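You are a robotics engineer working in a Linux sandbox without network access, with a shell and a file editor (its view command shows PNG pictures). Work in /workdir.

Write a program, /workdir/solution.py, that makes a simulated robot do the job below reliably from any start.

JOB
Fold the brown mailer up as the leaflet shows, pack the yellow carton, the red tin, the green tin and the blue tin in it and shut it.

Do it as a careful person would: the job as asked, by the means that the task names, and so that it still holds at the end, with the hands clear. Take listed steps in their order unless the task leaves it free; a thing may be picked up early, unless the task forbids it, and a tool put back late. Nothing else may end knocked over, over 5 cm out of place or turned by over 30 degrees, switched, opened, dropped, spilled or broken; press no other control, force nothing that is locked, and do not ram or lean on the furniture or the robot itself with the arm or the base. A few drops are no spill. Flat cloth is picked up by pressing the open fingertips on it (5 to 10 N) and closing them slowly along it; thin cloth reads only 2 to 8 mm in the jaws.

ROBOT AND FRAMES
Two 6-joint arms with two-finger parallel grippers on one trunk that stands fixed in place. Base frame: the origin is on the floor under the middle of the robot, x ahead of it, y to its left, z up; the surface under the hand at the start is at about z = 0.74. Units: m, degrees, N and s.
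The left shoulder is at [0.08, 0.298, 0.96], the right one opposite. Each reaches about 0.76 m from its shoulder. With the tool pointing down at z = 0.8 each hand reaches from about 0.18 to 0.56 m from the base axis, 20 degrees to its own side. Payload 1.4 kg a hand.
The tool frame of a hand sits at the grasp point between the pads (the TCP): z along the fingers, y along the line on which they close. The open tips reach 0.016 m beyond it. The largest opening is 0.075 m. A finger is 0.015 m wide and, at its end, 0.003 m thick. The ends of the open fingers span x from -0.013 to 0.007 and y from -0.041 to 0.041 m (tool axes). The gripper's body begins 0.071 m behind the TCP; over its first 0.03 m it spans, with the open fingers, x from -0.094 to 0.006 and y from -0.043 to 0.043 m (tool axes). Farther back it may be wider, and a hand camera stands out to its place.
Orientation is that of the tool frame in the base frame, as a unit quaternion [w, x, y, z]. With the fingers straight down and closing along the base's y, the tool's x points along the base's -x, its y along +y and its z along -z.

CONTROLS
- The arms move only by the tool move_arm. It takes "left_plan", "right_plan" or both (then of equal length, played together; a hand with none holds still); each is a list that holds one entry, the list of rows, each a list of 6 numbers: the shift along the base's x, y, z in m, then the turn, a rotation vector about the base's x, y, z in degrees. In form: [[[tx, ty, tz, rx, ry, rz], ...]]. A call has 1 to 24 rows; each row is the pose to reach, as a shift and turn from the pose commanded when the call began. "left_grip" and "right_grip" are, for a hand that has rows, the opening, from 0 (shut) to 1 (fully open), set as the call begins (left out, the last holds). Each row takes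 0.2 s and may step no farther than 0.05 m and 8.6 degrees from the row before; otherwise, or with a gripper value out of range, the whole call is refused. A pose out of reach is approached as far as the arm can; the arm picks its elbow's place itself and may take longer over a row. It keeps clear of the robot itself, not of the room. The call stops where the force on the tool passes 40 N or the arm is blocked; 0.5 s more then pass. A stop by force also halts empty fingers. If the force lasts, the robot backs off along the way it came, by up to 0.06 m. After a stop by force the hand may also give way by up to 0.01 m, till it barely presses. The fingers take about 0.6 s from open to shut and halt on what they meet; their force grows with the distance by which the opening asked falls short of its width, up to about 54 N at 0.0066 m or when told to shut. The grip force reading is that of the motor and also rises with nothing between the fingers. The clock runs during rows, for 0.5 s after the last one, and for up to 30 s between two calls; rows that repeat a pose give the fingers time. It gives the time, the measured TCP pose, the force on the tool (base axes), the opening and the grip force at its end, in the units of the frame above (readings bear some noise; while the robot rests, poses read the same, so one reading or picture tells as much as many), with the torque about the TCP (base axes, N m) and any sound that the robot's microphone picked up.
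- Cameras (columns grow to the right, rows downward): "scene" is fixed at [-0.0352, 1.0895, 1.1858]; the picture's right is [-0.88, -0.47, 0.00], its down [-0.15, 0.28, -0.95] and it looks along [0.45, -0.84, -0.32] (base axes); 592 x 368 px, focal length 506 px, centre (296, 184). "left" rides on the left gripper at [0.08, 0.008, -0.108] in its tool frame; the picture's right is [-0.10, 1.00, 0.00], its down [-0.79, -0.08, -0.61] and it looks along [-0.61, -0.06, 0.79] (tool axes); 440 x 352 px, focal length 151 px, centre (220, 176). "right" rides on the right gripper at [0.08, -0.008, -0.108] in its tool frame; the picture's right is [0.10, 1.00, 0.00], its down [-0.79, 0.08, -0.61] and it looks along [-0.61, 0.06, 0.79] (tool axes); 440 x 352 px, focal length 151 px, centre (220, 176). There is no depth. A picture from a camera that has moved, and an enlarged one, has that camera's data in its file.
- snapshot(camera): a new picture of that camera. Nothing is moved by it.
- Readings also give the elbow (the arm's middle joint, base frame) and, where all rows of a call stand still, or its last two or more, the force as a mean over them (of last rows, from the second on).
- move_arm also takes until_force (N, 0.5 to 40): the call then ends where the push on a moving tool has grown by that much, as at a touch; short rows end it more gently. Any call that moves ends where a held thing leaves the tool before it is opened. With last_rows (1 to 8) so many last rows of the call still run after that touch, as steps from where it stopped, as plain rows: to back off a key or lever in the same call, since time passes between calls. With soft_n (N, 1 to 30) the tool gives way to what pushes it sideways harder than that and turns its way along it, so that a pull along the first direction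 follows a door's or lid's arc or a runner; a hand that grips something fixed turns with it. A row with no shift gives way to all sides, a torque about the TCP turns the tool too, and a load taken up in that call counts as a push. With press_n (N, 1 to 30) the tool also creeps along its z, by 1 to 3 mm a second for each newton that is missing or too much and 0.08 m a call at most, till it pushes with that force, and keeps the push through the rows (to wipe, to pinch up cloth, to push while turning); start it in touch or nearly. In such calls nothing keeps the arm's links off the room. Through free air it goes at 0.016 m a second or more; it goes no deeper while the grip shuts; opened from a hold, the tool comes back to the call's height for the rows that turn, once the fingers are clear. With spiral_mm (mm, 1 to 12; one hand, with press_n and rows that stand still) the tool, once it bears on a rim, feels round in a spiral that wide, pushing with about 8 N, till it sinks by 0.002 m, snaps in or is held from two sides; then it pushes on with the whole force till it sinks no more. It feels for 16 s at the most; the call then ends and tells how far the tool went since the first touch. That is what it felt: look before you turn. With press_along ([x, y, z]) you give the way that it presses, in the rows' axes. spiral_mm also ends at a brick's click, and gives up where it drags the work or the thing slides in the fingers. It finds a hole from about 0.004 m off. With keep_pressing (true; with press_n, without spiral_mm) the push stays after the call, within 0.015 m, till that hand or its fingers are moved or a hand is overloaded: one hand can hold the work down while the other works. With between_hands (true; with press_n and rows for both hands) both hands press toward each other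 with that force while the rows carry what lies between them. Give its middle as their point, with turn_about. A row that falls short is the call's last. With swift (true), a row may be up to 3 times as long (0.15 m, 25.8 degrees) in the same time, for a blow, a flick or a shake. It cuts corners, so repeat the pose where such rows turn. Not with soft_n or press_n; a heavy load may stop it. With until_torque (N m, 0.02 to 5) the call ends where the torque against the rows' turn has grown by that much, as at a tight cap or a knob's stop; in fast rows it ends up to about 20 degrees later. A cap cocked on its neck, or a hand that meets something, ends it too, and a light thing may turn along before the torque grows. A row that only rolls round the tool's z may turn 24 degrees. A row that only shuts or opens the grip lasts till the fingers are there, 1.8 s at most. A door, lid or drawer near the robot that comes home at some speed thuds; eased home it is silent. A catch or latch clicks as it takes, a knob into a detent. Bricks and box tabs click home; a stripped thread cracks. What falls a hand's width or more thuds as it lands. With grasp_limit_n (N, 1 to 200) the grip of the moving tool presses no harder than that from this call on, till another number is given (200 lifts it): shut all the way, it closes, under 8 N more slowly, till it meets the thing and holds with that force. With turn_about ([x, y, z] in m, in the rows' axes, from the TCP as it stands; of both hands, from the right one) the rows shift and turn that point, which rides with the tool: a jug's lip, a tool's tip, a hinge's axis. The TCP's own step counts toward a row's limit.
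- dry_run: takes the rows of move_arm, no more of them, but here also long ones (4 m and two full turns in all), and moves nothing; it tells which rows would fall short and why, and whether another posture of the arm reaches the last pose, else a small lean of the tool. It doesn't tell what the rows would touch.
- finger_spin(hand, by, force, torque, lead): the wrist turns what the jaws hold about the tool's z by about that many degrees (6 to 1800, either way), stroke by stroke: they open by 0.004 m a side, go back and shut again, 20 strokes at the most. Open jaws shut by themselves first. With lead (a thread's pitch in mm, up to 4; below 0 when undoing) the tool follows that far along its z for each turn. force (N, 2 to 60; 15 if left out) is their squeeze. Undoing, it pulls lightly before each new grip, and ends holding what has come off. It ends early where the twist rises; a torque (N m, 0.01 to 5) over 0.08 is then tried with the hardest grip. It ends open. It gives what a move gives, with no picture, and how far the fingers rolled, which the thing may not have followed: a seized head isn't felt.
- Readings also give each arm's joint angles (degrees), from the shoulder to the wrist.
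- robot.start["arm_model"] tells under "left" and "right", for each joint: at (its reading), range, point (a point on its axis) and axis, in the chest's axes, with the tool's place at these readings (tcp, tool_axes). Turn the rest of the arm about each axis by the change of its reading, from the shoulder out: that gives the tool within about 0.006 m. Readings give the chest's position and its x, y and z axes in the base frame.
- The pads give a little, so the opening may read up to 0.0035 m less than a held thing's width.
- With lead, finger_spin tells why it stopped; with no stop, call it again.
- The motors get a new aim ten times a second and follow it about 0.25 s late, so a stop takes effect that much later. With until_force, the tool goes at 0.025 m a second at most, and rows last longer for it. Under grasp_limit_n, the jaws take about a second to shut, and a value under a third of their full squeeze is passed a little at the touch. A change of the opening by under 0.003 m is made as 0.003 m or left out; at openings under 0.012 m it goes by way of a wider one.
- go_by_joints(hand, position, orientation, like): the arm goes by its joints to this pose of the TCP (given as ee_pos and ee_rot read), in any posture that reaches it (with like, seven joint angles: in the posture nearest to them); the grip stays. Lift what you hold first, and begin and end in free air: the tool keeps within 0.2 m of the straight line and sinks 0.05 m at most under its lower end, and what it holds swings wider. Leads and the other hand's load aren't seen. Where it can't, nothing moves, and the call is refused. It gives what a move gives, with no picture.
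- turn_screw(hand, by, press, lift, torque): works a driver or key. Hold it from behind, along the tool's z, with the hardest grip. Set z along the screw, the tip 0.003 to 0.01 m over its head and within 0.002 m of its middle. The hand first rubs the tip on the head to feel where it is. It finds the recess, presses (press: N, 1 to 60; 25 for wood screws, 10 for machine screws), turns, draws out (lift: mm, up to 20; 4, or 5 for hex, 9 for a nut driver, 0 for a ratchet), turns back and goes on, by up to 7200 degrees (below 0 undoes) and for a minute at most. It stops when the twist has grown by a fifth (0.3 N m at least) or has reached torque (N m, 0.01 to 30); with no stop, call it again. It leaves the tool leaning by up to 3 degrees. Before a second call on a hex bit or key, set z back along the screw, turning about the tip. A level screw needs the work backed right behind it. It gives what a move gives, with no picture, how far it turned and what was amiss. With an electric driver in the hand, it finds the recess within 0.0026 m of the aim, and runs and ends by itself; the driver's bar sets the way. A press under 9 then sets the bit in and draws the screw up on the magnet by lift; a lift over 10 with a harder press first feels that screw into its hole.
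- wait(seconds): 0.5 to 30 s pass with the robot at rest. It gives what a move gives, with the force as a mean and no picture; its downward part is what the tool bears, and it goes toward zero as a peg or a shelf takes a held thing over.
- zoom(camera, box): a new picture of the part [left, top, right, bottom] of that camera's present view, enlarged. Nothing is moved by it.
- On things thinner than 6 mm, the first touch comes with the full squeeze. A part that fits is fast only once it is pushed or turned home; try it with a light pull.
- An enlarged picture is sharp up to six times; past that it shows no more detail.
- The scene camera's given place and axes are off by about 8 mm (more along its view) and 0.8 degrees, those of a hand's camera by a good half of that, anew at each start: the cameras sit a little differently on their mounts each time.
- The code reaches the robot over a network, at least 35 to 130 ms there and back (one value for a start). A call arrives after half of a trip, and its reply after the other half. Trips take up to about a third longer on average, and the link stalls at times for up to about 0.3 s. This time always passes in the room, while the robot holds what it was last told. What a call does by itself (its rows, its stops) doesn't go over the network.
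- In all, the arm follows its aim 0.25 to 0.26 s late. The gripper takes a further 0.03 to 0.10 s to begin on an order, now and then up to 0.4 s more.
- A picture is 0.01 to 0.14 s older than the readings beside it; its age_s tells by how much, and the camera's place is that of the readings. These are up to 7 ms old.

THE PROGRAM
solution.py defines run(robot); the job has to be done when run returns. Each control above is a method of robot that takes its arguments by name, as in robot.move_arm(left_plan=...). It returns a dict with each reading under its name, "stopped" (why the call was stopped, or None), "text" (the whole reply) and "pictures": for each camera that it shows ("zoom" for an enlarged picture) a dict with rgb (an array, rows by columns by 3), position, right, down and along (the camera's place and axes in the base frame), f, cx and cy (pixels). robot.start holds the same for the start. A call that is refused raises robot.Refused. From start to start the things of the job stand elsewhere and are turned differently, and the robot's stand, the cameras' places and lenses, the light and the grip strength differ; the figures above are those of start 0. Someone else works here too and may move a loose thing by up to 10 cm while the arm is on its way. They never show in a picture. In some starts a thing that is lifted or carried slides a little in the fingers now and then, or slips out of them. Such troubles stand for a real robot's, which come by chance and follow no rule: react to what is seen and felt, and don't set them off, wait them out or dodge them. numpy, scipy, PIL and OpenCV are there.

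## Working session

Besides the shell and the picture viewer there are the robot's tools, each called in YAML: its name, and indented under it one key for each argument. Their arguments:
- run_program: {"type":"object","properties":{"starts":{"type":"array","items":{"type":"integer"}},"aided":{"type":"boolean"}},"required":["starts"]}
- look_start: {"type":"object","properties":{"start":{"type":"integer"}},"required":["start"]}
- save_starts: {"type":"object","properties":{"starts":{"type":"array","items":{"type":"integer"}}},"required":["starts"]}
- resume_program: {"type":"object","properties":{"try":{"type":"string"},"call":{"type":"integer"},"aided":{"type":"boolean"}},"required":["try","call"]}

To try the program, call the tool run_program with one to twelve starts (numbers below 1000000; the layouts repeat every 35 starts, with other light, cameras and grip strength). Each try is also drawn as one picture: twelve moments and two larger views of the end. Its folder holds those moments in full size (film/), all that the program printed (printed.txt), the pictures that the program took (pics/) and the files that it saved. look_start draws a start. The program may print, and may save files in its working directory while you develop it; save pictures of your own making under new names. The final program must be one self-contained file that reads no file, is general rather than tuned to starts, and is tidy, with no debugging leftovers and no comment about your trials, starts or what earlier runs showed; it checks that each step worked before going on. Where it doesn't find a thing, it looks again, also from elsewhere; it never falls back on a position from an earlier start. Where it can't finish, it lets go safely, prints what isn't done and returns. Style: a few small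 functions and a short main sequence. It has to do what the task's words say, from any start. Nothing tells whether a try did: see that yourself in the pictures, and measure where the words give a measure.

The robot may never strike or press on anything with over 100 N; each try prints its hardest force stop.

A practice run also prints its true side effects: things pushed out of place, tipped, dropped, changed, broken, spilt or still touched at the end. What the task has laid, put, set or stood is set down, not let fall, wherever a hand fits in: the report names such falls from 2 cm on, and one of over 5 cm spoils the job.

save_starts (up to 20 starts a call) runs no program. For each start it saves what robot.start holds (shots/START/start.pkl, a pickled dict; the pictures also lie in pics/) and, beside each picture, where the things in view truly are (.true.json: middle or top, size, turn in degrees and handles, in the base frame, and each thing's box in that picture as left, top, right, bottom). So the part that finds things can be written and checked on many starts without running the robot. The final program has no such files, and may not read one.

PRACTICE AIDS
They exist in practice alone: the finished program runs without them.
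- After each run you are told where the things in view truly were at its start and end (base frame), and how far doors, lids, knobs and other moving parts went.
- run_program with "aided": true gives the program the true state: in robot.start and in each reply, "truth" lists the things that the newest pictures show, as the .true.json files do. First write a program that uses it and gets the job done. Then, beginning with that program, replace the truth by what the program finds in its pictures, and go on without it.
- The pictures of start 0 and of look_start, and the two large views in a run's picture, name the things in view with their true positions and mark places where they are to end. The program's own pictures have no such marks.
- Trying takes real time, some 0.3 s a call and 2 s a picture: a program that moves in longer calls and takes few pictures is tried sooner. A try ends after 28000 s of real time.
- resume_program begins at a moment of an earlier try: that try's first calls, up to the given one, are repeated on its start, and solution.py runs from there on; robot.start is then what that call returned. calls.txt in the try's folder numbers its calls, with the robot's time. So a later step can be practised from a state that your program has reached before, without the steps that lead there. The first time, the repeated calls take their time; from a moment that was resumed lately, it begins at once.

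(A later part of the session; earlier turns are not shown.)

```bash
cd /workdir && cat src/30_vision.py src/40_arm.py
```

```text
# ---------------------------------------------------------------- seeing the mailer

def stated_pose(picture):
    R = Rotation.from_matrix(np.array([picture['right'], picture['down'], picture['along']]).T).as_matrix()
    return pose(picture['position'], R)


class View:
    """A picture, the best guess of its camera's pose, and the doubt of that guess (mm, degrees)."""

    def __init__(self, picture, camera=None, doubt=(15, 4)):
        self.guess = self.camera = stated_pose(picture) if camera is None else camera
        self.doubt = np.repeat(doubt, 3)
        self.f, self.centre = picture['f'], np.array([picture['cx'], picture['cy']]) - 0.5
        self.rgb = cv2.GaussianBlur(picture['rgb'].astype(np.float32), (0, 0), 0.7)
        red, _, blue = np.moveaxis(self.rgb, -1, 0)
        self.warmth = (red - blue) / (red + blue + 10)
        self.tone = red - 0.5 * blue

    def project(self, points):
        local = apply(inv(self.camera), points)
        return self.f * local[..., :2] / np.maximum(local[..., 2:], 1e-3) + self.centre

    def rays(self, pixels):
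        flat = (np.asarray(pixels, float) - self.centre) / self.f
        return np.concatenate([flat, np.ones_like(flat[..., :1])], -1) @ self.camera[:3, :3].T

    def on_level(self, pixels, height):
        rays = self.rays(pixels)
        return self.camera[:3, 3] + rays * (height - self.camera[2, 3]) / np.minimum(rays[..., 2:], -1e-3)

    @staticmethod
    def sample(image, pixels, outside=np.nan):
        return map_coordinates(image, [pixels[..., 1], pixels[..., 0]], order=1, cval=outside)


def outline_in(view, mailer):
    """The mailer's edge points that stand against the background in this view, with their normals in the picture."""
    frames, eye = np.array(list(mailer.frames.values()))[EDGE_PANEL], view.camera[:3, 3]
    points = (frames[:, :3, :3] @ EDGE_POINT[..., None])[..., 0] + frames[:, :3, 3]
    out, face = (frames[:, :3, :3] @ EDGE_NORMAL[..., None])[..., 0], frames[:, :3, 2]
    across = unit(np.cross(np.cross(out, face), points - eye))
    across *= np.sign(dot(across, out))[:, None]
    points = points + CARD / 2 * np.where(EDGE_CREASE[:, None], across, face * np.sign(dot(face, eye - points))[:, None])
    pixels = view.project(points)
    good = (apply(inv(view.camera), points)[:, 2] > 0.03) & np.isfinite(view.sample(view.tone, pixels))
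    good[good] = np.isinf(mailer.hits(eye, (points + 0.002 * across)[good]).min(1))
    good[good] = np.isfinite(mailer.hits(eye, (points - 0.004 * across)[good]).min(1))
    along = unit(view.project(points + 0.001 * np.cross(out, face)) - pixels)
    normals = along[:, ::-1] * [1, -1]
    normals *= np.sign(dot(normals, view.project(points + 0.001 * across) - pixels))[:, None]
    return points[good], normals[good], EDGE_PANEL[good]


def edge_misses(view, points, normals, reach):
    """How far along its normal the edge of the card lies from each point (pixels; not a number where none shows)."""
    steps = np.linspace(-reach, reach, 61)
    line = view.project(points)[:, None] + steps[:, None] * normals[:, None]

    def read(image, shift):
        return view.sample(image, line + shift * normals[:, None])

    card_ends = (read(view.warmth, -3) > 0.1) & (read(view.warmth, 4) < -0.06)
    drop = np.nan_to_num(np.where(card_ends, read(view.tone, -1) - read(view.tone, 1), 0))
    best = (drop * (1 - 0.3 * (steps / reach) ** 2)).argmax(1)
    return np.where((drop.max(1) > 10) & (best > 0) & (best < 60), steps[best], np.nan)


def edge_rows(view, mailer, reach):
    """Misses of the outline, and how they change with the mailer's place, its creases and the camera's pose."""
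    points, normals, panels = outline_in(view, mailer)
    misses = edge_misses(view, points, normals, reach)
    points, normals, panels, misses = (a[np.isfinite(misses)] for a in (points, normals, panels, misses))
    local = apply(inv(view.camera), points)
    pull = np.c_[normals, -dot(normals, local[:, :2]) / local[:, 2]] * view.f / local[:, 2:] @ view.camera[:3, :3].T

    def turning(centre, axis):
        return np.radians(dot(pull, np.cross(axis, points - centre)))

    columns = [pull[:, 0] / 1000, pull[:, 1] / 1000, turning(mailer.place[:3, 3], Z)]
    columns += [turning(mailer.point(name, 0, 0), mailer.way(name, PANELS[name].axis)) * CARRIES[panels, i]
                for i, name in enumerate(HINGES)]
    camera = np.c_[-pull / 1000, np.array([-turning(view.camera[:3, 3], axis) for axis in (X, Y, Z)]).T]
    return misses, np.array(columns).T, camera


def fit_mailer(views, guess, loose=None, slide=(5, 2), reaches=(16, 16, 10, 10, 6, 4, 3, 3)):
    """Fit the mailer and the cameras to the edges in the views.

    loose gives the doubt of crease angles (degrees), slide that of the place (mm, degrees).
    Returns the mailer, with the doubt that is left and the number of edge points that agree.
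    """
    doubt = np.r_[slide[0], slide[0], slide[1], [(loose or {}).get(name, 0.01) for name in HINGES],
                  np.ravel([view.doubt for view in views])]
    own, x, mailer = 3 + len(HINGES), np.zeros(len(doubt)), guess
    for reach in reaches:
        firmness, push, agree = np.diag(doubt ** -2.0), -x / doubt ** 2, 0
        for i, view in enumerate(views):
            misses, shape, camera = edge_rows(view, mailer, reach)
            rows = np.zeros((len(misses), len(x)))
            rows[:, :own], rows[:, own + 6 * i:own + 6 * i + 6] = shape, camera
            scatter, step = max(reach / 4, 0.6), np.zeros(len(x))
            for _ in range(4):
                weights = 0.3 / (scatter ** 2 + (misses - rows @ step) ** 2)
                step = np.linalg.solve(np.diag(doubt ** -2.0) + rows.T * weights @ rows, rows.T @ (weights * misses))
            firmness, push = firmness + rows.T * weights @ rows, push + rows.T @ (weights * misses)
            agree += (np.abs(misses) < 1).sum()
        x += np.linalg.solve(firmness, push)
        mailer = Mailer(shifted(guess.place, np.r_[x[:2] / 1000, 0, 0, 0, x[2]]),
                        {name: guess.angles[name] + change for name, change in zip(HINGES, x[3:])})
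        for view, change in zip(views, x[own:].reshape(-1, 6)):
            view.camera = shifted(view.guess, np.r_[change[:3] / 1000, change[3:]])
    left = np.sqrt(np.diag(np.linalg.inv(firmness)))
    mailer.doubt, mailer.agree = dict(zip(['x', 'y', 'yaw'] + HINGES, left)), agree
    return mailer


CELL = 0.005
GRID = np.stack(np.meshgrid(np.arange(-0.3, 1.3, CELL), np.arange(-0.9, 1.0, CELL), TABLE, indexing='ij'), -1)[:, :, 0]


def around(reach):
    span = np.arange(-reach, reach + 1) * CELL
    return np.stack(np.meshgrid(span, span, 0, indexing='ij'), -1)[:, :, 0]


def match_shape(evidence, shape, yaws):
    """The place on the table at which a shape best matches a map of it, and the share that matches."""
    half, found = len(shape) // 2, (-np.inf,)
    for yaw in yaws:
        turned = cv2.warpAffine(shape.astype(np.float32), cv2.getRotationMatrix2D((half, half), float(yaw), 1), shape.shape)
        _, score, _, (j, i) = cv2.minMaxLoc(cv2.matchTemplate(evidence.astype(np.float32), turned, cv2.TM_CCORR))
        found = max(found, (score, *GRID[i + half, j + half, :2], yaw))
    return on_table(*found[1:]), found[0] / np.abs(shape).sum()


def find_blank(views, yaws=np.arange(-180, 180, 4)):
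    """Rough place of the flat blank: the best match of its shape with brown on blue in the views."""
    warmths = [view.sample(view.warmth, view.project(GRID), 0) for view in views]
    beyond = np.min([panel.beyond(around(68)) for panel in PANELS.values()], 0)
    place, share = match_shape(sum((warmth > 0.14) * 1.0 - (warmth < -0.1) for warmth in warmths),
                               np.where(beyond < 0.001, 1, np.where(beyond < 0.04, -1, 0)), yaws)
    return Mailer(place), share


# ---------------------------------------------------------------- seeing the leaflet and the goods

LEAFLET_WIDTH, LEAFLET_HEIGHT, LEAFLET_LEAN = 0.425, 0.27, 0.13
GOODS = {'yellow carton': (0.075, 0.04, 0.022), 'red tin': (0.048, 0.048, 0.02),
         'green tin': (0.048, 0.048, 0.02), 'blue tin': (0.048, 0.048, 0.02)}
COMPASS = np.array([(cosd(a), sind(a)) for a in range(0, 360, 15)])


def find_leaflet(view):
    """The pose of the leaflet's lower right corner, from where its white foot meets the blue table."""
    pixels = view.project(GRID)
    warmth, light = view.sample(view.warmth, pixels, np.nan), view.sample(view.rgb[..., 0], pixels, 0)
    table = (warmth < -0.07) & (light > 20)
    paper = (np.abs(warmth - 0.03) < 0.1) & (light > 1.5 * np.median(light[table]))
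    x, y, _ = np.moveaxis(around(60), -1, 0)
    strip = (np.abs(x) < 0.018) & (np.abs(y) < LEAFLET_WIDTH / 2 + 0.05)
    shape = strip * np.where((x > 0) & (np.abs(y) < LEAFLET_WIDTH / 2), 1.0, -1.0) * np.where(y < -0.16, 3, 1)
    place, _ = match_shape((paper * 1.0 - table) * (GRID[..., 0] < 0.8) * (GRID[..., 1] > 0), shape, np.arange(-50, 51, 2))
    return place @ pose(-LEAFLET_WIDTH / 2 * Y)


class Item:
    """One of the goods, with the pose of the middle of its foot."""

    def __init__(self, name, place):
        self.name, self.place, self.size, self.round = name, place, np.array(GOODS[name]), 'tin' in name

    def coloured(self):
        """Corners of the coloured part: all of the carton, or the lid of a tin."""
        rim = COMPASS if self.round else [(1, 1), (1, -1), (-1, -1), (-1, 1)]
        return np.array([(x / 2, y / 2, z) for x, y in rim for z in (0.6 * self.round, 0.97)]) * self.size

    def distance(self, points):
        local = apply(inv(self.place), points)
        beyond = np.abs(local - self.size * Z / 2) - self.size / 2
        if self.round:
            beyond[..., 0] = beyond[..., 1] = (np.hypot(local[..., 0], local[..., 1]) - self.size[0] / 2) / 2 ** 0.5
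        return np.linalg.norm(np.maximum(beyond, 0), axis=-1)


def colour_mask(view, name):
    red, green, blue = np.moveaxis(np.log(view.rgb + 8), -1, 0)
    red, blue = red - green, blue - green
    return {'yellow': (blue < -0.62) & (red < 0.35), 'red': (red > 0.48) & (blue > -0.35),
            'green': (red < -0.33) & (blue < -0.05), 'blue': (blue > 0.35) & (red < -0.1)}[name.split()[0]]


def find_item(view, name, height=TABLE):
    """The item that best fits a patch of its colour in the view, and how well (m); None where there is no such patch."""
    mask = colour_mask(view, name)
    count, labels = cv2.connectedComponents(cv2.dilate(mask.astype(np.uint8), np.ones((9, 9))))
    sizes = np.bincount(labels[mask], minlength=count)
    corners, fits = Item(name, np.eye(4)).coloured(), []
    for label in [label for label in np.argsort(-sizes)[:2] if sizes[label] >= 12]:
        pixels = np.argwhere(mask & (labels == label))[:, ::-1]
        extent, start = (pixels @ COMPASS.T).max(0) + 0.4, view.on_level(pixels.mean(0), height + 0.015)
        scale = apply(inv(view.camera), start)[2] / view.f

        def place(x):
            return pose([start[0] + x[0] / 1000, start[1] + x[1] / 1000, height], rot(Z, x[2]))

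        def misses(x):
            return np.r_[((view.project(apply(place(x), corners)) @ COMPASS.T).max(0) - extent) * scale * 1000, x[2] * 1e-4]

        for yaw in (0,) if 'tin' in name else (0, 45, 90, 135):
            fit = least_squares(misses, [0, 0, yaw], loss='soft_l1', f_scale=1.5, max_nfev=20)
            fits.append((np.abs(fit.fun).mean() / 1000 + scale / 2, Item(name, place(fit.x))))
    return min(fits, key=lambda fit: fit[0])[::-1] if fits else (None, np.inf)


# ---------------------------------------------------------------- one arm: its true pose and the room it takes

TIP, TIP_HALF = np.array([-0.001, 0, 0.016]), np.array([0.008, 0.003, 0])
FULL_GAP = 0.075
SOFTNESS = np.array([0.12, 0.14, 0.22, 2.6, 2.8, 2.5])  # degrees that a joint gives way for each N m
MOST_LEAD = np.array([0.7, 0.8, 1.0, 4.5, 4.5, 3.0])


def finger_balls():
    """Balls (x, y, z, radius) that fill one finger, with its pad on y = 0."""
    balls = []
    for up, thick, wide in [(2, 4, 13), (6, 4, 17), (10, 4, 20), (15, 5, 25), (20, 5, 29), (26, 6, 34), (33, 8, 40),
                            (42, 12, 48), (53, 17, 60), (68, 22, 95)]:
        count = int(np.ceil((wide - thick) / max(thick, 5))) + 1
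        balls += [(x, max(thick / 2 - 1, 0), 16 - up, thick / 2) for x in np.linspace(6 - thick / 2, 6 - wide + thick / 2, count)]
    return np.array(balls) / 1000


FINGER = finger_balls()
HAND = np.array([(x, y, -76, 14) for x in (-8, -32, -56, -80) for y in (-26, 0, 26)]
                + [(-44, 0, z, 31) for z in (-105, -135, -165)] + [(-80, 0, -100, 16), (90, 0, -120, 22)]
                + [(x, 0, -120, 11) for x in (0, 20, 40, 60)]) / 1000


def hand_balls(gap):
    finger = FINGER + [0, gap / 2, 0, 0]
    return np.vstack([finger, finger * [1, -1, 1, 1], HAND])


class Arm:
    """The motors' readings of an arm, and the corrections that turn them into its true pose."""

    def __init__(self, name, start):
        self.name, self.side = name, SIDE[name]
        self.read(start)
        self.slacken()
        self.command = self.reading
        self.mount = inv(self.reading) @ stated_pose(start['pictures'][name])
        self.eye = self.mount
        self.errors = np.zeros(18)
        self.nudge = np.zeros(6)
        self.load = np.zeros((0, 4))

    def slacken(self):
        """Aim at where the arm is, with no push."""
        self.goal, self.lead, self.push, self.push_at = self.q, np.zeros(6), np.zeros(3), TIP

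    def read(self, reply):
        w, x, y, z = reply[self.name + '_ee_rot']
        self.reading = pose(reply[self.name + '_ee_pos'], Rotation.from_quat([x, y, z, w]).as_matrix())
        self.q = inverse(self.side, self.reading)
        self.gap = reply[self.name + '_finger_gap']
        self.force = np.array(reply[self.name + '_wrist_force'])
        self.torque = np.array(reply[self.name + '_wrist_torque'])

    def ends(self, errors):
        """Corrections at the shoulder and at the hand."""
        shoulder = pose([0.06, 0.3 * self.side, 0.96])
        return shoulder @ small(errors[6:12]) @ inv(shoulder), small(errors[12:]) @ self.mount @ inv(self.eye)

    def tool_at(self, q, errors=None):
        errors = self.errors if errors is None else errors
        base, hand = self.ends(errors)
        return pose(self.nudge[:3]) @ base @ forward(self.side, q + errors[:6])[0] @ hand

    def joints_for(self, tools):
        base, hand = self.ends(self.errors)
        return inverse(self.side, inv(base) @ pose(-self.nudge[:3]) @ tools @ inv(hand)) - self.errors[:6]

    @property
    def tool(self):
        return self.tool_at(self.q)

    @property
    def aim(self):
        return self.tool_at(self.goal)

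    @property
    def tip(self):
        return apply(self.tool, TIP)

    @property
    def camera(self):
        return self.tool @ self.eye

    def commands(self, q):
        """Poses to ask for, so that the soft joints stand at q while the hand exerts its push."""
        points = forward(self.side, q[:, None] + np.eye(7, 6) * 0.01)[0] @ np.r_[self.push_at, 1]
        torques = (points[:, :6, :3] - points[:, 6:, :3]) @ self.push / np.radians(0.01)
        return forward(self.side, q + self.lead + SOFTNESS * torques)[0]

    def balls(self, q, gap=None):
        """Centres and radii of balls that fill the hand and the arm at joint angles q."""
        tools, joints = self.tool_at(q), forward(self.side, q + self.errors[:6])[1]
        hand = np.vstack([hand_balls(self.gap if gap is None else gap), self.load])
        centres = [hand[:, :3] @ np.swapaxes(tools[..., :3, :3], -1, -2) + tools[..., None, :3, 3]]
        radii = [hand[:, 3]]
        for i, (count, radius) in enumerate([(4, 0.042), (7, 0.037), (2, 0.035)]):
            share = np.linspace(0 if i else 0.3, 1, count, endpoint=False)[:, None]
            centres.append(joints[..., i, None, :] * (1 - share) + joints[..., i + 1, None, :] * share)
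            radii.append([radius] * count)
        motor = unit(np.cross(joints[..., 3, :] - joints[..., 2, :], arm_plane(self.side, q[..., 0])[1]))
        centres.append((joints[..., 3, :] + 0.052 * motor)[..., None, :])
        return np.concatenate(centres, -2), np.concatenate(radii + [[0.038]])


def box_distance(points, low, high):
    return np.linalg.norm(np.maximum(np.maximum(np.array(low) - points, points - np.array(high)), 0), axis=-1)


def ball_gaps(first, second):
    """Least gap between each posture's balls and a second, fixed set of balls."""
    (centres, radii), (others, sizes) = first, second
    square = dot(centres, centres)[..., None] + dot(others, others) - 2 * centres @ others.T
    return (np.sqrt(np.maximum(square, 0)) - sizes - radii[:, None]).min((-1, -2))


def coarse(balls):
    """The same balls without most of the small ones in the fingers."""
    centres, radii = balls
    keep = (radii > 0.005) | (np.arange(len(radii)) % 4 == 0)
    return centres[..., keep, :], np.maximum(radii[keep], 0.006)
```

```bash
cd /workdir && cat src/50_cell.py src/60_calibrate.py src/75_goods.py
```

```text
# ---------------------------------------------------------------- both arms in the room

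class Cell:
    """The robot and what it knows of the table."""

    def __init__(self, robot):
        self.robot = robot
        self.arms = {name: Arm(name, robot.start) for name in SIDE}
        self.scene = View(robot.start['pictures']['scene'], doubt=(8, 0.8))
        self.mailer, self.leaflet, self.items = None, None, {}
        self.random = np.random.default_rng(0)

    def other(self, arm):
        return self.arms[OTHER[arm.name]]

    def fixed_gaps(self, balls):
        """Least gap of each posture to the robot's plate and post, the leaflet and the things on the table."""
        centres, radii = balls
        gaps = np.minimum(box_distance(centres, (-0.08, -0.44, 0.8), (0.16, 0.44, 0.86)),
                          box_distance(centres, (-0.08, -0.03, 0.8), (-0.01, 0.03, 2))) - 0.02
        if self.leaflet is not None:
            x, y, z = np.moveaxis(apply(inv(self.leaflet), centres), -1, 0)
            face = (z * LEAFLET_LEAN - x * LEAFLET_HEIGHT) / np.hypot(LEAFLET_LEAN, LEAFLET_HEIGHT)
            gaps = np.minimum(gaps, np.max([face, -y, y - LEAFLET_WIDTH, z - LEAFLET_HEIGHT], 0) - 0.005)
        for item in self.items.values():
            gaps = np.minimum(gaps, item.distance(centres))
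        return (gaps - radii).min(-1)

    def gaps(self, arm, q, gap=None):
        """Least gap of each posture to anything, the table, the mailer and the other arm included."""
        centres, radii = balls = arm.balls(q, gap)
        other = self.other(arm)
        gaps = np.minimum(centres[..., 2] - TABLE, self.mailer.clearance(centres)) - radii
        return np.min([gaps.min(-1), self.fixed_gaps(balls), ball_gaps(coarse(balls), coarse(other.balls(other.q))) - 0.01], 0)

    def play(self, postures, grip=None, **options):
        """Send each arm's postures as rows. Returns why the arms stopped early, or None."""
        arms = list(postures)
        rows = np.stack([arm.commands(postures[arm]) for arm in arms], 1)
        steps = in_steps([[arm.command for arm in arms], *rows], 0.048, 8.3)
        if grip is not None:
            options |= {arm.name + '_grip': min(grip / FULL_GAP, 1) for arm in arms}
        for part in np.split(steps, range(24, len(steps), 24)):
            plans = {arm.name + '_plan': [[offset(arm.command, row).tolist() for row in part[:, i]]] for i, arm in enumerate(arms)}
            reply = self.robot.move_arm(**plans, **options)
            self.note(reply)
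            short = [arm for arm in self.arms.values() if reply['stopped'] or f'{arm.name} hand out of reach' in reply['text']]
            for arm, last in zip(arms, part[-1]):
                arm.command, arm.goal = last, postures[arm][-1]
            for arm in short:
                arm.command = arm.reading
                arm.slacken()
            if short:
                print('stopped:', reply['stopped'] or [line for line in reply['text'].split('\n') if 'out of reach' in line])
                return reply['stopped'] or 'out of reach'
        return None

    def note(self, reply):
        for arm in self.arms.values():
            arm.read(reply)

    def follow_both(self, ways, pace=0.008, rest=0, **options):
        """Move tools through true poses on straight lines, by pace a row."""
        rows = in_steps([[arm.aim for arm in ways], *zip(*ways.values())], pace, min(pace * 800, 7))
        rows = np.concatenate([rows] + [rows[-1:]] * rest)
        return self.play({arm: arm.joints_for(rows[:, i]) for i, arm in enumerate(ways)}, **options)

    def follow(self, arm, tools, **options):
        return self.follow_both({arm: tools}, **options)

    def make_up(self, arm, ways=1, most=1.0):
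        """Lead the soft joints by what they stay behind their aim, in these ways. Returns how far that is (m)."""
        miss = offset(arm.tool, arm.aim) * ways
        arm.lead = arm.lead + arm.joints_for(shifted(arm.tool, miss)) - arm.q
        arm.lead = arm.lead / max(np.abs(arm.lead / MOST_LEAD).max() / most, 1)
        return np.linalg.norm(miss[:3])

    def settle(self, arm, within=0.001):
        for _ in range(3):
            if distance(arm.aim, arm.tool)[0] < within:
                break
            self.make_up(arm, most=0.6)
            self.follow(arm, [arm.aim], rest=1)

    def shove(self, arm, tools, most=1.0, **options):
        """Follow poses against a springy load. Returns why the arm stopped early, or None."""
        for tool in tools:
            why = self.follow(arm, [tool], **options)
            if why:
                return why
            self.make_up(arm, most=most)
        return None

    def route(self, arm, goal, gap=None, room=0.02):
        """Postures that lead to the goal posture clear of everything, or None."""
        start = arm.q
        near = np.minimum(self.gaps(arm, np.array([start, goal]), gap) - 0.002, room)

        def line(a, b):
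            return np.linspace(a, b, int(np.abs(b - a).max() / 1.5) + 2)

        def free(a, b):
            q = line(a, b)
            need = np.min([near[i] + 0.001 * np.abs(q - end).max(1) for i, end in enumerate((start, goal))], 0)
            return all((self.gaps(arm, q[i::3], gap) >= np.minimum(need[i::3], room)).all() for i in range(min(3, len(q))))

        corners = search_route(start, goal, free, self.random)
        return corners and np.vstack([line(a, b)[1:] for a, b in zip(corners, corners[1:])])

    def travel(self, arm, tool, grip=None, exact=False):
        """Bring the tool to a true pose through free air."""
        goal = arm.joints_for(tool)
        for _ in range(3):
            joints = self.route(arm, goal, None if grip is None else max(grip, arm.gap))
            if joints is None:
                break
            arm.slacken()
            why = self.play({arm: np.vstack([joints[2::3], goal, goal])}, grip)
            if np.max(np.divide(distance(arm.command, arm.reading), (0.008, 2.2))) > 1:
                print('resync', arm.name, distance(arm.command, arm.reading))
                arm.command = arm.reading
            elif not why:
                return self.settle(arm) if exact else None
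        raise Failed(f'the {arm.name} hand finds no free way')

    def park(self, arm):
        self.travel(arm, pose([0.27, 0.36 * arm.side, 0.98], rot(Y, -10) @ DOWN))

    def view(self, arm, box=None, doubt=(1.5, 0.2)):
        if box is None:
            return View(self.robot.snapshot(camera=arm.name)['pictures'][arm.name], arm.camera, doubt)
        return View(self.robot.zoom(camera=arm.name, box=[int(b) for b in box])['pictures']['zoom'], arm.camera, doubt)


def search_route(start, goal, free, random):
    """Corners of a free way between two postures: two random trees grow till they meet."""
    if free(start, goal):
        return [start, goal]
    trees = [[[start]], [[goal]]]
    for turn in range(600):
        grown, facing = trees[turn % 2], trees[1 - turn % 2]
        aim = start + random.random() * (goal - start) + random.normal(0, 1, 6) * [25, 25, 25, 25, 20, 30]
        aim = np.clip(aim - [0, 15, 0, 0, 0, 0], JOINT_RANGE[:, 0] + [5, 5, 8, 5, 20, 5], JOINT_RANGE[:, 1] - 5)
        branch = min(grown, key=lambda way: np.linalg.norm(way[-1] - aim))
        step = branch[-1] + (aim - branch[-1]) * min(1, random.choice([8, 25, 50]) / np.linalg.norm(aim - branch[-1]))
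        if not free(branch[-1], step):
            continue
        grown.append(branch + [step])
        meeting = min(facing, key=lambda way: np.linalg.norm(way[-1] - step))
        if free(step, meeting[-1]):
            corners = (grown[-1] + meeting[::-1])[::1 - 2 * (turn % 2)]
            short = [0]
            while short[-1] < len(corners) - 1:
                short.append(next(j for j in range(len(corners) - 1, short[-1], -1)
                                  if j == short[-1] + 1 or free(corners[short[-1]], corners[j])))
            return [corners[i] for i in short]
    return None


# ---------------------------------------------------------------- learning where the hands truly are

FINGERTIP = np.array([0.005, 0.0394, 0.0155])
ERROR_SIZES = np.array([2, 2, 2, 3, 3, 3, 8, 8, 8, 1, 1, 1, 8, 8, 8, 0.5, 0.5, 0.5])


def calibration_postures(cell, arm, count):
    """Postures, as unlike each other as may be, from which the hand's camera sees much of the flat blank."""
    draw = cell.random.uniform
    tools = np.array([cell.mailer.place @ pose([draw(-0.08, 0.15), draw(-0.08, 0.18) * arm.side, draw(0.1, 0.19)],
                                               rot(Y, draw(-30, 25)) @ rot(X, draw(-45, 15) * arm.side)
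                                               @ rot(Z, draw(-100, 100)) @ DOWN) for _ in range(1500)])
    joints = arm.joints_for(tools)
    local = inv(tools @ arm.eye) @ cell.mailer.place @ np.c_[EDGE_POINT[~EDGE_CREASE], np.ones((~EDGE_CREASE).sum())].T
    seen = ((np.abs(local[:, 0]) < 1.3 * local[:, 2]) & (local[:, 1] > -local[:, 2]) & (local[:, 1] < 0)).mean(1)
    joints = joints[(joint_room(joints) > 8) & (joints[:, 2] > 40) & (seen > 0.4)][:200]
    joints = joints[cell.gaps(arm, joints) > 0.05]
    chosen = [joints[np.linalg.norm(joints - arm.q, axis=1).argmin()]]
    while len(chosen) < count:
        chosen.append(joints[np.linalg.norm((joints[:, None] - chosen) * [2, 1, 1, 1, 1.5, 0.6], axis=2).min(1).argmax()])
    ordered = [chosen.pop(0)]
    while chosen:
        ordered.append(chosen.pop(int(np.abs(np.array(chosen) - ordered[-1]).max(1).argmin())))
    return ordered


def fit_arms(cell, sightings):
    """Fit both arms' errors and the blank's place to sightings (arm, joints, camera pose on the blank)."""
    arms, guess = list(cell.arms.values()), cell.mailer.place

    def place(x):
        return shifted(guess, np.r_[x[:2] / 1000, 0, 0, 0, x[2]])

    def misses(x):
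        errors = dict(zip(arms, x[3:].reshape(2, -1)))
        rows = [offset(arm.tool_at(q, errors[arm]), place(x) @ camera @ inv(arm.eye)) * np.repeat([1000, 7], 3)
                for arm, q, camera in sightings]
        return np.r_[np.ravel(rows), x[:3] / 30, x[3:] / np.tile(ERROR_SIZES, 2)]

    fit = least_squares(misses, np.r_[0, 0, 0, arms[0].errors, arms[1].errors], loss='soft_l1', f_scale=2, max_nfev=12)
    for arm, errors in zip(arms, fit.x[3:].reshape(2, -1)):
        arm.errors = errors
    cell.mailer = Mailer(place(fit.x))
    return np.median(np.abs(fit.fun[:6 * len(sightings)]))


def fingertip_in(view, expected):
    """The pixel of the dark fingertip that points up in the picture near the expected pixel."""
    grey = view.rgb.mean(2)
    finger = (np.abs(view.warmth) < 0.1) & (grey < 130)
    _, labels, stats, _ = cv2.connectedComponentsWithStats(cv2.morphologyEx(finger.astype(np.uint8), cv2.MORPH_OPEN, np.ones((3, 3))))
    bottom = labels[-2][labels[-2] > 0]
    if not len(bottom):
        return None
    rows, columns = np.nonzero(labels == np.bincount(bottom).argmax())
    top, middle = rows.min(), int(columns[rows <= rows.min() + 4].mean())
    if np.hypot(middle - expected[0], top - expected[1]) > 100 or top < 12 or not 20 < middle < grey.shape[1] - 20:
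        return None
    patch = grey[top - 10:top + 12, middle - 16:middle + 17]
    bright, dark = np.median(patch[:5]), np.median(patch[-5:, 14:19])
    if bright < dark + 40:
        return None
    cover = np.clip((bright - patch) / (bright - dark) * 1.6 - 0.3, 0, 1)
    depth = cover.sum(0).max()
    end = cover[len(cover) - int(depth):][:6].sum(0)
    return np.array([middle - 16 + end @ np.arange(len(end)) / end.sum(), top + 11.5 - depth])


def find_fingertips(cell, arm):
    """Correct the camera's place on the hand by where it sees the open fingertips against the card."""
    tips, found = FINGERTIP * [[1, 1, 1], [1, -1, 1]], []
    for tip in tips:
        local = apply(inv(arm.mount), tip)
        u, v = 151 * local[:2] / local[2] + [220, 176]
        view = cell.view(arm, [u - 40, v - 32, u + 40, v + 32])
        view.camera = arm.mount
        pixel = fingertip_in(view, view.project(tip))
        if pixel is None:
            return False
        found.append(unit(view.rays(pixel)))
    aside = [np.eye(3) - np.outer(ray, ray) for ray in found]
    arm.eye = pose(np.linalg.solve(sum(aside), sum(a @ tip for a, tip in zip(aside, tips))), arm.mount[:3, :3])
    return True


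def tips_over_card(cell, arm):
    for tip in FINGERTIP * [[1, 1, 1], [1, -1, 1]]:
        around = apply(arm.tool, tip + 0.012 * np.array([X, -X, Y, -Y]))
        if np.isinf(cell.mailer.hits(arm.camera[:3, 3], around).min(1)).any():
            return False
    return True


def calibrate(cell):
    """Look at the flat blank from many postures, and so learn the errors of both arms and of the scene camera."""
    sightings = []
    for arm in cell.arms.values():
        cell.park(cell.other(arm))
        tips_found = False
        for q in calibration_postures(cell, arm, 9):
            cell.travel(arm, arm.tool_at(q), FULL_GAP)
            view = cell.view(arm, doubt=(15, 4))
            rough = find_blank([view], angle(*cell.mailer.place[[1, 0], 0]) + np.arange(-10, 11, 2))[0]
            if fit_mailer([view], rough, slide=(0.01, 0.01)).agree > 100:
                sightings.append((arm, arm.q, inv(rough.place) @ view.camera))
                scatter = fit_arms(cell, sightings)
            if not tips_found and tips_over_card(cell, arm):
                tips_found = find_fingertips(cell, arm)
        print(arm.name, tips_found, len(sightings), scatter, arm.errors, (arm.eye - arm.mount)[:3, 3] * 1000)
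    fit_mailer([cell.scene], cell.mailer, slide=(0.01, 0.01), reaches=(25, 25, 16, 8, 8, 6, 4, 3, 3))
    cell.sightings = sightings


# ---------------------------------------------------------------- moving the goods

PAD = np.array([-0.001, 0, 0.008])


def grasps(item):
    """Costs and poses of the tool on an item, in the item's axes."""
    spins = near(0, 15, 12, 0) if item.round else {0: 0, 180: 0}
    for spin, pitch, roll, cost in choices(spins, near(0, 12, 3, 2), near(0, 8, 2, 5)):
        R = rot(Z, spin) @ rot(X, roll) @ rot(Y, pitch) @ DOWN
        lowest = np.abs(R[2]) @ [TIP_HALF[0], item.size[1] / 2 + 0.009, TIP[2] - PAD[2]]
        yield cost, pose(max(lowest + 0.003, 0.011) * Z - R @ PAD, R)


def opening(item):
    return item.size[1] + 0.018


def plan_move(cell, item, targets):
    """The best stroke that takes an item to one of the targets (pairs of cost and place): over it, on it, over and on the target."""
    holds, strokes = list(grasps(item)), []
    costs, tools = (np.array(column) for column in zip(*holds))
    cell.items.pop(item.name, None)
    for arm in cell.arms.values():
        ways = [(cost, [moved(tool, 0.05 * Z), tool]) for cost, tool in zip(costs, item.place @ tools)]
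        for take in rank(cell, arm, ways, [cell.mailer] * 2, FULL_GAP, ignored=flat_panels([cell.mailer]), count=8):
            hold = inv(item.place) @ take.tools[1]
            ways = [(cost - take.score + 12, [moved(place @ hold, rise * Z) for rise in (0.08, 0.04, 0)]) for cost, place in targets]
            for put in rank(cell, arm, ways, [cell.mailer] * 3, item.size[1] + 0.006, touched=['base'], depth=0.02):
                strokes.append(Stroke(arm, np.concatenate([take.tools, put.tools[::2]]), None, opening(item), put.score))
    cell.items[item.name] = item
    return strokes


def move_item(cell, item, targets):
    stroke = best(plan_move(cell, item, targets), 'move the ' + item.name)
    arm, (over, on, above, down) = stroke.arm, stroke.tools
    print('move', item.name, arm.name, stroke.score, xyyaw(down), on[:3, 2])
    cell.travel(arm, over, FULL_GAP)
    cell.make_up(arm)
    seen, miss = find_item(cell.view(arm), item.name)
    print('  seen', miss * 1000, xyyaw(seen.place), xyyaw(item.place))
    cell.items.pop(item.name)
    cell.follow(arm, [moved(on, 0.01 * Z)], pace=0.012, rest=1)
    cell.make_up(arm)
    cell.follow(arm, [on], rest=1)
    cell.follow(arm, [on], grip=0, rest=5, grasp_limit_n=12)
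    print('  gap', arm.gap, (arm.tool - on)[:3, 3] * 1000)
    hold = inv(item.place) @ on
    cell.follow(arm, [over], pace=0.012)
    cell.travel(arm, above)
    cell.make_up(arm)
    cell.follow(arm, [moved(down, 0.012 * Z)], pace=0.012, rest=1)
    cell.make_up(arm)
    cell.follow(arm, [moved(down, -0.001 * Z)], pace=0.005, rest=1)
    cell.follow(arm, [down], grip=item.size[1] + 0.008, rest=2, grasp_limit_n=200)
    cell.follow(arm, [above], pace=0.015)
    cell.items[item.name] = Item(item.name, down @ inv(hold))
```

```bash
cd /workdir && cat src/70_strokes.py src/80_folding.py
```

```text
# ---------------------------------------------------------------- planning strokes

def touch(R, point, normal, tip=TIP):
    """Tool poses that lay the fingertips on a surface at this point; the normal points to the fingers' side."""
    return pose(point + (np.abs(normal @ R) @ TIP_HALF)[..., None] * normal - R @ tip, R)


def choices(*families):
    """Every mix of some families of values, with its cost; a family maps values to costs."""
    for mix in itertools.product(*[family.items() for family in families]):
        yield *[value for value, _ in mix], sum(cost for _, cost in mix)


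def near(best, step, count, cost):
    """A family of values round the best one, which cost more with each step."""
    return {best + i * step: abs(i) * cost for i in range(-count, count + 1)}


class Stroke:
    """A way of one tool, with the shape that the mailer has at each of its poses."""

    def __init__(self, arm, tools, shapes, gaps, score):
        self.arm, self.tools, self.shapes, self.gaps, self.score = arm, tools, shapes, gaps, score

    def balls(self):
        balls = [coarse(self.arm.balls(q, gap)) for q, gap in zip(self.arm.joints_for(self.tools), self.gaps)]
        return [np.concatenate(part) for part in zip(*balls)]


def rank(cell, arm, ways, shapes, gap=0, touched=(), ignored=(), beside=None, count=1, depth=0.03):
    """The best of these ways (pairs of cost and poses): within reach, with room all round, and cheap.

    The last `depth` of the fingers may meet the touched panels. beside holds balls to keep clear of.
    """
    cost, tools = (np.array(column) for column in zip(*ways))
    joints, gap = arm.joints_for(tools), np.broadcast_to(gap, len(shapes))
    reach = joint_room(joints).min(1) - np.maximum(np.abs(np.diff(joints, axis=1)).max((1, 2), initial=0) - 90, 0)
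    cost = cost + np.maximum(15 - reach, 0) * 0.5
    order, strokes = [i for i in np.argsort(cost, kind='stable') if reach[i] > 3], []
    others = [name for name in PANELS if name not in touched and name not in ignored]
    for first in range(0, len(order), 40):
        keep = np.array(order[first:first + 40])
        if len(strokes) >= count and strokes[count - 1].score > 12 - cost[keep[0]]:
            break
        room = np.full(len(keep), 0.012)
        for step in np.argsort(np.arange(len(shapes)) % 3, kind='stable'):
            centres, radii = balls = arm.balls(joints[keep, step], gap[step])
            back = np.r_[np.tile(TIP[2] - FINGER[:, 2], 2), np.ones(len(radii) - 2 * len(FINGER))]
            gaps = [cell.fixed_gaps(balls), (centres[..., 2] - TABLE - radii)[:, back > 0.03].min(1) * 2,
                    (shapes[step].clearance(centres[:, back > depth], touched) - radii[back > depth]).min(1),
                    (shapes[step].clearance(centres, others) - radii).min(1)]
            if beside is not None:
                gaps.append((ball_gaps(coarse(balls), beside) - 0.014) / 2)
            room = np.min([room] + gaps, 0)
            keep, room = keep[room > 0], room[room > 0]
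            if not len(keep):
                break
        strokes += [Stroke(arm, tools[i], shapes, gap, left * 1000 - cost[i]) for i, left in zip(keep, room)]
        strokes.sort(key=lambda stroke: -stroke.score)
    return strokes[:count]


def best(strokes, what):
    if not strokes:
        raise Failed(f'no way to {what}')
    return max(strokes, key=lambda stroke: stroke.score)


def flat_panels(shapes):
    return [name for name in PANELS if all(shape.frames[name][2, 2] > 0.995 for shape in shapes)]


def hold_ways(cell, arm, strokes, spots):
    """Ways for a hand to hold the base down at one of these spots (with their costs) through the strokes, and to leave."""
    shapes = [shape for stroke in strokes for shape in stroke.shapes[::-1]]
    place, beside = shapes[0].place, [np.concatenate(part) for part in zip(*[stroke.balls() for stroke in strokes])]
    turns = list(choices(near(0, 15, 12, 0), near(0, 12, 3, 1.5)))
    R, costs = np.array([rot(Z, spin) @ rot(Y, pitch) @ DOWN for spin, pitch, _ in turns]), np.array([cost for *_, cost in turns])
    back, holds = pose(-np.r_[np.zeros(len(shapes)), 0.04, 0.08][:, None] * Z), []
    for gap in (FULL_GAP, 0.045):
        ways = []
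        for (u, v), extra in spots.items():
            tips = [u, v, 0] + np.array([1, -1])[:, None, None] * R[:, :, 1] * (gap / 2 + 0.002)
            under = [name for name in flat_panels(shapes) if PANELS[name].beyond(np.array([u, v, 0])) < 0]
            borne = (PANELS[under[0]].beyond(tips) < -0.005).all(0)
            ways += [(cost + extra + 70 * (FULL_GAP - gap), place @ tool @ back)
                     for cost, tool in zip(costs[borne], touch(R[borne], np.array([u, v, CARD]), Z))]
        holds += rank(cell, arm, ways, shapes + shapes[:1] * 2, gap, flat_panels(shapes), beside=beside, depth=0.02)
    return holds


def with_hold(cell, strokes, spots, what, steps=None):
    """The best pair of one of these strokes and a hold by the other hand, for all of it or its first steps."""
    pairs = []
    for stroke in sorted(strokes, key=lambda stroke: -stroke.score):
        if pairs and stroke.score + 6 < max(pair[0] for pair in pairs):
            break
        held = Stroke(stroke.arm, stroke.tools[:steps], stroke.shapes[:steps], stroke.gaps[:steps], 0)
        pairs += [(stroke.score + hold.score, stroke, hold) for hold in hold_ways(cell, cell.other(stroke.arm), [held], spots)]
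    if not pairs:
        raise Failed(f'no way to {what}')
    return max(pairs, key=lambda pair: pair[0])[1:]


# ---------------------------------------------------------------- plain moves on the mailer

def approach(cell, arm, tool, grip=0, way=Z):
    """Come to just short of a pose along the given way."""
    cell.travel(arm, moved(tool, 0.03 * way), grip)
    cell.follow(arm, [moved(tool, 0.008 * way)], rest=1)
    cell.settle(arm)


def press_down(cell, arm, tool, force, at=TIP):
    """From just above, press the fingertips down at this pose. Returns how much higher they rest."""
    arm.push_at, arm.push = at, -2 * Z
    cell.follow(arm, [moved(tool, -0.001 * Z)], pace=0.004, rest=1)
    arm.push = -7 * Z
    cell.follow(arm, [tool], rest=1)
    higher = apply(arm.tool, at)[2] - apply(tool, at)[2]
    for share in (0.6, 1):
        arm.push = -max(share * force, 7) * Z
        cell.follow(arm, [moved(tool, higher * Z)], rest=1)
    return higher


def hold_down(cell, hold, force=22):
    approach(cell, hold.arm, hold.tools[0], hold.gaps[0])
    press_down(cell, hold.arm, hold.tools[0], force)


def let_go(cell, arm, way=0.025 * Z):
    arm.slacken()
    cell.follow(arm, [arm.aim, moved(arm.aim, way)], pace=0.015)


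def drag(cell, goal):
    """Slide the blank to a place with one fingertip pressed on each side panel."""
    start, shapes = cell.mailer.place, [Mailer(blend(cell.mailer.place, goal, t), cell.mailer.angles) for t in np.linspace(0, 1, 7)]
    strokes = {}
    for arm in cell.arms.values():
        ways = [(cost, [shape.place @ touch(leaning(lean, toward, spin), np.array([u, v * arm.side, CARD]), Z) for shape in shapes])
                for u, v, lean, toward, spin, cost in choices(near(0, 0.04, 1, 2), near(0.135, 0.06, 1, 2), {0: 0, 15: 3},
                                                              near(0, 90, 2, 0), near(0, 30, 5, 0))]
        beside = next(iter(strokes.values())).balls() if strokes else None
        strokes[arm] = best(rank(cell, arm, ways, shapes, touched=flat_panels(shapes), beside=beside, depth=0.02), 'slide the blank')
    cell.park(cell.arms['right'])
    for arm, stroke in strokes.items():
        approach(cell, arm, stroke.tools[0])
    for arm, stroke in strokes.items():
        stroke.tools = moved(stroke.tools, press_down(cell, arm, stroke.tools[0], 9) * Z)
    for steps in ([1, 2], [3, 4], [5, 6], [6]):
        for arm, stroke in strokes.items():
            arm.push = -9 * Z + 3 * unit(apply(stroke.tools[-1], TIP) - apply(stroke.tools[0], TIP))
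        cell.follow_both({arm: stroke.tools[steps] for arm, stroke in strokes.items()})
        for arm in strokes:
            cell.make_up(arm, [1, 1, 0, 1, 1, 1])
    for arm in strokes:
        arm.slacken()
    cell.follow_both({arm: [arm.aim, moved(arm.aim, 0.03 * Z)] for arm in strokes}, pace=0.015)
    cell.mailer = shapes[-1]


# ---------------------------------------------------------------- folding

def pry_ways(cell, arm, name, width, alongs):
    """Ways to pinch a flat panel between its edge and the card behind its crease, and to roll it up."""
    mailer, strokes = cell.mailer, []
    out, axis = mailer.way(name, PANELS[name].out), mailer.way(name, PANELS[name].axis)
    for roll in (50, 42, 36, 30):
        rolls, ways = np.linspace(-1.5, roll, 5), []
        for along, lean, sign, cost in choices(alongs, near(0, 8, 5, 2), {1: 0, -1: 0}):
            point = mailer.point(name, along, width - 0.069, CARD / 2)
            start = touch(rot(out, lean) @ axes(-Z, np.cross(sign * out, -Z)), point, Z, TIP - sign * 0.0355 * Y)
            ways.append((cost + (50 - roll) / 2, [turn_about(point, axis, a) @ start for a in rolls]))
        shapes = [mailer.folded({name: max(a, 0) * 1.1}) for a in rolls]
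        strokes += rank(cell, arm, ways, shapes, FULL_GAP, list(PANELS), depth=0.02)
    return strokes


def pry_up(cell, name, width, alongs):
    """Give a flat panel a lasting bend, so that a finger fits under it."""
    stroke = best([way for arm in cell.arms.values() for way in pry_ways(cell, arm, name, width, alongs)], 'pry up the ' + name)
    arm, start, roll = stroke.arm, stroke.tools[0], distance(*stroke.tools[[0, -1]])[1]
    out, axis = cell.mailer.way(name, PANELS[name].out), cell.mailer.way(name, PANELS[name].axis)
    inward = -np.sign(start[:3, 1] @ out) * Y
    print('pry', name, arm.name, stroke.score, roll, start[:3, 2])
    cell.park(cell.other(arm))
    approach(cell, arm, start, FULL_GAP)
    press_down(cell, arm, start, 24)
    start, arm.lead, arm.push_at = arm.tool, np.zeros(6), TIP + 0.015 * inward
    cell.follow(arm, [start], rest=1)
    print(arm.force, arm.gap, tips(cell, arm))
    cell.follow(arm, [start], grip=0.05, rest=5, grasp_limit_n=14)
    print(arm.force, arm.gap, tips(cell, arm))
    start, arm.push_at = arm.tool, TIP + arm.gap / 2 * inward
    tools = [turn_about(apply(start, arm.push_at), axis, a) @ start for a in np.linspace(0, roll, 5)]
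    for tool, force in zip(tools[1:], (22, 18, 15, 15)):
        arm.push = -force * Z
        cell.follow(arm, [tool], pace=0.005)
        print(arm.force, arm.gap, tips(cell, arm), tang(cell, name))
    cell.follow(arm, tools[2:3], pace=0.006)
    arm.slacken()
    cell.follow(arm, [arm.aim, moved(arm.aim, 0.002 * Z)], grip=FULL_GAP, rest=2, grasp_limit_n=200)
    let_go(cell, arm, -0.04 * arm.tool[:3, 2])


def lay_on(shape, name, turn, along, out):
    """The pose in which the shut fingers touch a panel's outer face, with their tips as near as may be to this point."""
    normal = -shape.way(name, Z)
    tool = touch(shape.place[:3, :3] @ turn, shape.point(name, along, out, -CARD / 2), normal)
    balls = hand_balls(0)[:2 * len(FINGER)]
    local = apply(inv(shape.frames[name]) @ tool, balls[:, :3])
    return moved(tool, normal * (local[:, 2] + balls[:, 3])[PANELS[name].beyond(local) < 0.001].max(initial=0))


def skim(mailer, turn, u, v):
    """The pose with the fingertips just clear of the table at this place."""
    return touch(mailer.place[:3, :3] @ turn, apply(mailer.place, [u, v, 0.003]), Z)


def lid_lift_ways(cell, arm):
    """Ways to slip the shut fingers under a wing from the side, up to its root, and to lift the lid by it."""
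    mailer, side = cell.mailer, arm.side
    shapes = [mailer.folded({'back': bend, 'lid': 0.15 * bend}) for bend in (0, 0, 0, 15, 35, 60, 88)]
    ways = []
    for lean, turned, cost in choices(near(55, 5, 1, 2), near(0, 12, 2, 1.5)):
        turn = leaning(lean, side * (90 + turned), 90 - 90 * side)
        entry = [skim(mailer, turn, 0.195, side * v) for v in (0.156, 0.12, 0.088)]
        ways.append((cost, entry + [moved(entry[2], shape.point('lid', 0, 0.0664) - shapes[0].point('lid', 0, 0.0664))
                                    for shape in shapes[3:]]))
    return rank(cell, arm, ways, shapes, touched=['lid', 'back'], ignored=[arm.name + ' wing'], count=3)


def back_wall_ways(cell, arm):
    """Ways to bring the shut fingers behind the half-raised lid from the side, and to fold the back wall far over."""
    mailer, side, rest = cell.mailer, arm.side, cell.mailer.angles['back']
    bends = [rest, rest, *np.linspace(rest + 8, 154, 8)]
    shapes = [mailer.folded({'back': bend, 'lid': 4 * (bend > rest)}) for bend in bends]
    ways = []
    for lean, toward, spin, cost in choices(near(52, 6, 1, 0), near(65, 15, 3, 0), near(0, 30, 6, 0)):
        path = [lay_on(shape, 'lid', leaning(np.interp(bend, (90, 154), (lean, 28)), side * toward, spin), side * 0.073, 0.018)
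                for shape, bend in zip(shapes, bends)]
        aside = [moved(path[0], mailer.way('lid', [0, side * v, -0.008])) for v in (0.05, 0)]
        ways.append((cost, aside + path[2:]))
    return rank(cell, arm, ways, shapes, touched=['lid', 'back', arm.name + ' wing'], count=3, depth=0.04)


def front_wall_ways(cell, arm):
    """Ways to slip the shut fingers under the front wall's edge, and to carry it up and over."""
    mailer, rest = cell.mailer, cell.mailer.angles['front']
    bends = [rest, rest, *np.linspace(rest + 10, 130, 7), 143, 154]
    shapes = [mailer.folded({'front': bend}) for bend in bends]
    edge = apply(inv(mailer.place), mailer.point('front', 0, 0.0646))[0]
    ways = []
    for along, lean, turned, spin, cost in choices(near(arm.side * 0.045, 0.03, 1, 1), near(52, 6, 2, 2.5), near(0, 12, 3, 1.5),
                                                   {0: 0, 180: 0}):
        turns = [leaning(np.interp(bend, (60, 138), (lean, 35)), 180 + turned, spin) for bend in bends]
        ways.append((cost, [skim(mailer, turns[0], edge + u, along) for u in (-0.008, min(rest / 2500, 0.012))]
                     + [lay_on(shape, 'front', turn, along, 0.0646 - min(bend / 2000, 0.018))
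                        for shape, turn, bend in zip(shapes[2:], turns[2:], bends[2:])]))
    return rank(cell, arm, ways, shapes, touched=['front'], depth=0.075, count=3)


def sweep(cell, stroke, free, dwell=10, most=1, way=Z):
    """Play a stroke whose first poses meet no load, stay at its end while the crease sets, and ease off again."""
    arm, tools = stroke.arm, stroke.tools
    approach(cell, arm, tools[0], way=way)
    cell.follow(arm, tools[:free], pace=0.006)
    for tool in tools[free:]:
        why = cell.shove(arm, [tool], most)
        print('  ', arm.force, arm.lead, cell.other(arm).force, why)
        peek(cell, 'step')
    cell.follow(arm, tools[-1:], rest=1)
    cell.robot.wait(seconds=dwell)
    peek(cell, 'end')
    arm.slacken()


def ear_ways(cell, arm, end):
    """Ways to push an ear round its crease with the shut fingertips, low down and from the side."""
    mailer, name, sign = cell.mailer, f'{arm.name} {end} ear', -1 if end == 'front' else 1
    rest = mailer.angles[name]
    bends = [rest, rest, *np.linspace(rest + 20, 146, 6)]
    shapes, ways = [mailer.folded({name: bend}) for bend in bends], []
    for lean, first, last, spin, cost in choices(near(46, 8, 2, 0.7), near(58, 13, 2, 0.7), near(105, 15, 1, 1), near(0, 30, 6, 0)):
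        turns = [leaning(lean, arm.side * (90 - sign * (90 - toward)), spin + arm.side * sign * (first - toward) * 0.7)
                 for toward in np.interp(bends, (0, 140), (first, last))]
        path = [lay_on(shape, name, turn, -sign * 0.017, 0.04) for shape, turn in zip(shapes, turns)]
        ways.append((cost, [moved(path[0], mailer.way(name, -0.008 * Z))] + path[1:]))
    return rank(cell, arm, ways, shapes, touched=[name], count=3, depth=0.06)


def upright_ways(cell, arm, name):
    """Ways to push the front or back wall upright from outside."""
    mailer, sign = cell.mailer, -1 if name == 'front' else 1
    shapes, ways = [mailer.folded({name: bend}) for bend in (min(mailer.angles[name], 84) - 8, 84, 93)], []
    for along, lean, toward, spin, cost in choices(near(0.065, 0.015, 1, 1), near(25, 12, 2, 0.7), near(50, 25, 2, 0.5), near(0, 30, 6, 0)):
        turn = leaning(lean, arm.side * (90 - sign * (90 - toward)), spin)
        ways.append((cost, [lay_on(shape, name, turn, arm.side * along, 0.045) for shape in shapes]))
    return rank(cell, arm, ways, [mailer] + shapes[1:], touched=[name], count=3, depth=0.04)


def flap_ways(cell, arm, name, point, bend, lid_leans=(0,)):
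    """Ways to pinch a wing or the tuck at this point of the blank, and to turn it round its crease."""
    mailer, strokes = cell.mailer, []
    shares = np.r_[0, np.linspace(0, 1, int(abs(bend - mailer.angles[name]) / 22) + 2)]
    for lean in lid_leans:
        shapes = [mailer.folded({name: mailer.angles[name] * (1 - t) + bend * t, 'lid': mailer.angles['lid'] + lean * t}) for t in shares]
        ways = []
        for slant, sign, cost in choices(near(15, 15, 4, 0.5), {1: 0, -1: 0}):
            z = rot(Z, slant * np.sign(point[1])) @ -X
            R = axes(z, np.cross(sign * Z, z))
            grip = pose([*point, CARD / 2] - R @ TIP, R)
            ways.append((cost + abs(lean) / 10, [mailer.frames[name] @ grip @ pose(-0.035 * Z)] + [shape.frames[name] @ grip for shape in shapes[1:]]))
        strokes += rank(cell, arm, ways, shapes, [0.03, 0.03] + [0.003] * (len(shapes) - 2), ignored=[name], count=2)
    return strokes


def turn_flap(cell, stroke, dwell=8):
    arm, tools = stroke.arm, stroke.tools
    cell.travel(arm, tools[0], 0.03, exact=True)
    cell.follow(arm, tools[1:2], rest=1)
    cell.follow(arm, tools[1:2], grip=0, rest=4, grasp_limit_n=30)
    print('  gap', arm.gap)
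    cell.shove(arm, tools[2:], 0.5)
    cell.robot.wait(seconds=dwell)
    peek(cell, 'turned')
    back = 1 + int(round((len(tools) - 2) * 0.6))
    cell.follow(arm, tools[back:][::-1])
    cell.follow(arm, [arm.aim], grip=0.03, rest=2, grasp_limit_n=200)
    let_go(cell, arm, -0.05 * arm.tool[:3, 2])


# Rolling a side wall over, step by step: the angles of its outer, top and inner creases, how far from the inner crease
# the fingertip touches (mm), the hand's lean, where the other fingertip is (mm from the middle), and the push (N).
ROLL = np.array([(15, 4, 34, 9, 54, 0, 0), (35, 4, 30, 9, 50, 0, 0), (60, 4, 28, 9, 44, 152, 0), (80, 4, 28, 9, 38, 134, 0),
                 (90, 8, 32, 9, 34, 128, 4), (90, 25, 40, 9, 31, 124, 10), (90, 50, 42, 9, 28, 121, 14),
                 (90, 75, 42, 9, 26, 118, 14), (90, 90, 42, 9, 25, 116, 14), (90, 90, 46, 20, 25, 112, 6),
                 (90, 90, 53, 32, 23, 109, 3), (90, 90, 62, 42, 17, 107, 3), (90, 88, 75, 45, 9, 106, 3), (90, 85, 88, 45, 2, 106, 3)])


def side_shape(mailer, side, outer, top, inner):
    ears = {f'{side} {end} ear': max(mailer.angles[f'{side} {end} ear'], outer) for end in ('front', 'back')}
    return mailer.folded({side + ' outer': outer, side + ' top': top, side + ' inner': inner} | ears)


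def side_wall_ways(cell, arm):
    """Ways to wedge the fingers under an inner wall, to raise the side, and to roll it over with the jaws astride."""
    mailer, side, name = cell.mailer, arm.side, arm.name + ' inner'
    shapes = [side_shape(mailer, arm.name, *step[:3]) for step in ROLL]
    points = np.array([shape.point(name, 0, step[3] / 1000, -CARD / 2) for shape, step in zip(shapes, ROLL)])
    gaps = np.maximum(ROLL[:, 5] / 1000 - side * apply(inv(mailer.place), points)[:, 1], 0) / cosd(ROLL[:, 4])
    edge, ways = abs(apply(inv(mailer.place), mailer.point(name, 0, 0.0633))[1]), []
    for along, pitch, cost in choices(near(0, 0.01, 3, 1.5), {0: 0, 7: 1, 14: 2, 21: 3.5, 28: 5}):
        turns = [rot(Y, -pitch * (1 - lean / 54)) @ leaning(lean, side * 90, 90 - 90 * side) for lean in ROLL[:, 4]]
        path = [skim(mailer, turns[0], along, side * v) for v in (edge + 0.008, 0.215, 0.186)]
        path += [touch(mailer.place[:3, :3] @ turn, point + mailer.way('base', along * X), -shape.way(name, Z),
                       TIP - side * (gap / 2 + 0.001 * (gap > 0)) * Y) for shape, point, turn, gap in zip(shapes, points, turns, gaps)]
        ways.append((cost, path))
    shapes = [mailer] + [mailer.folded({name: bend}) for bend in (30, 48)] + shapes
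    return rank(cell, arm, ways, shapes, np.r_[0, 0, 0, gaps], [name], depth=0.075, count=3,
                ignored=[f'{arm.name} {part}' for part in ('outer', 'top', 'front ear', 'back ear')])
```

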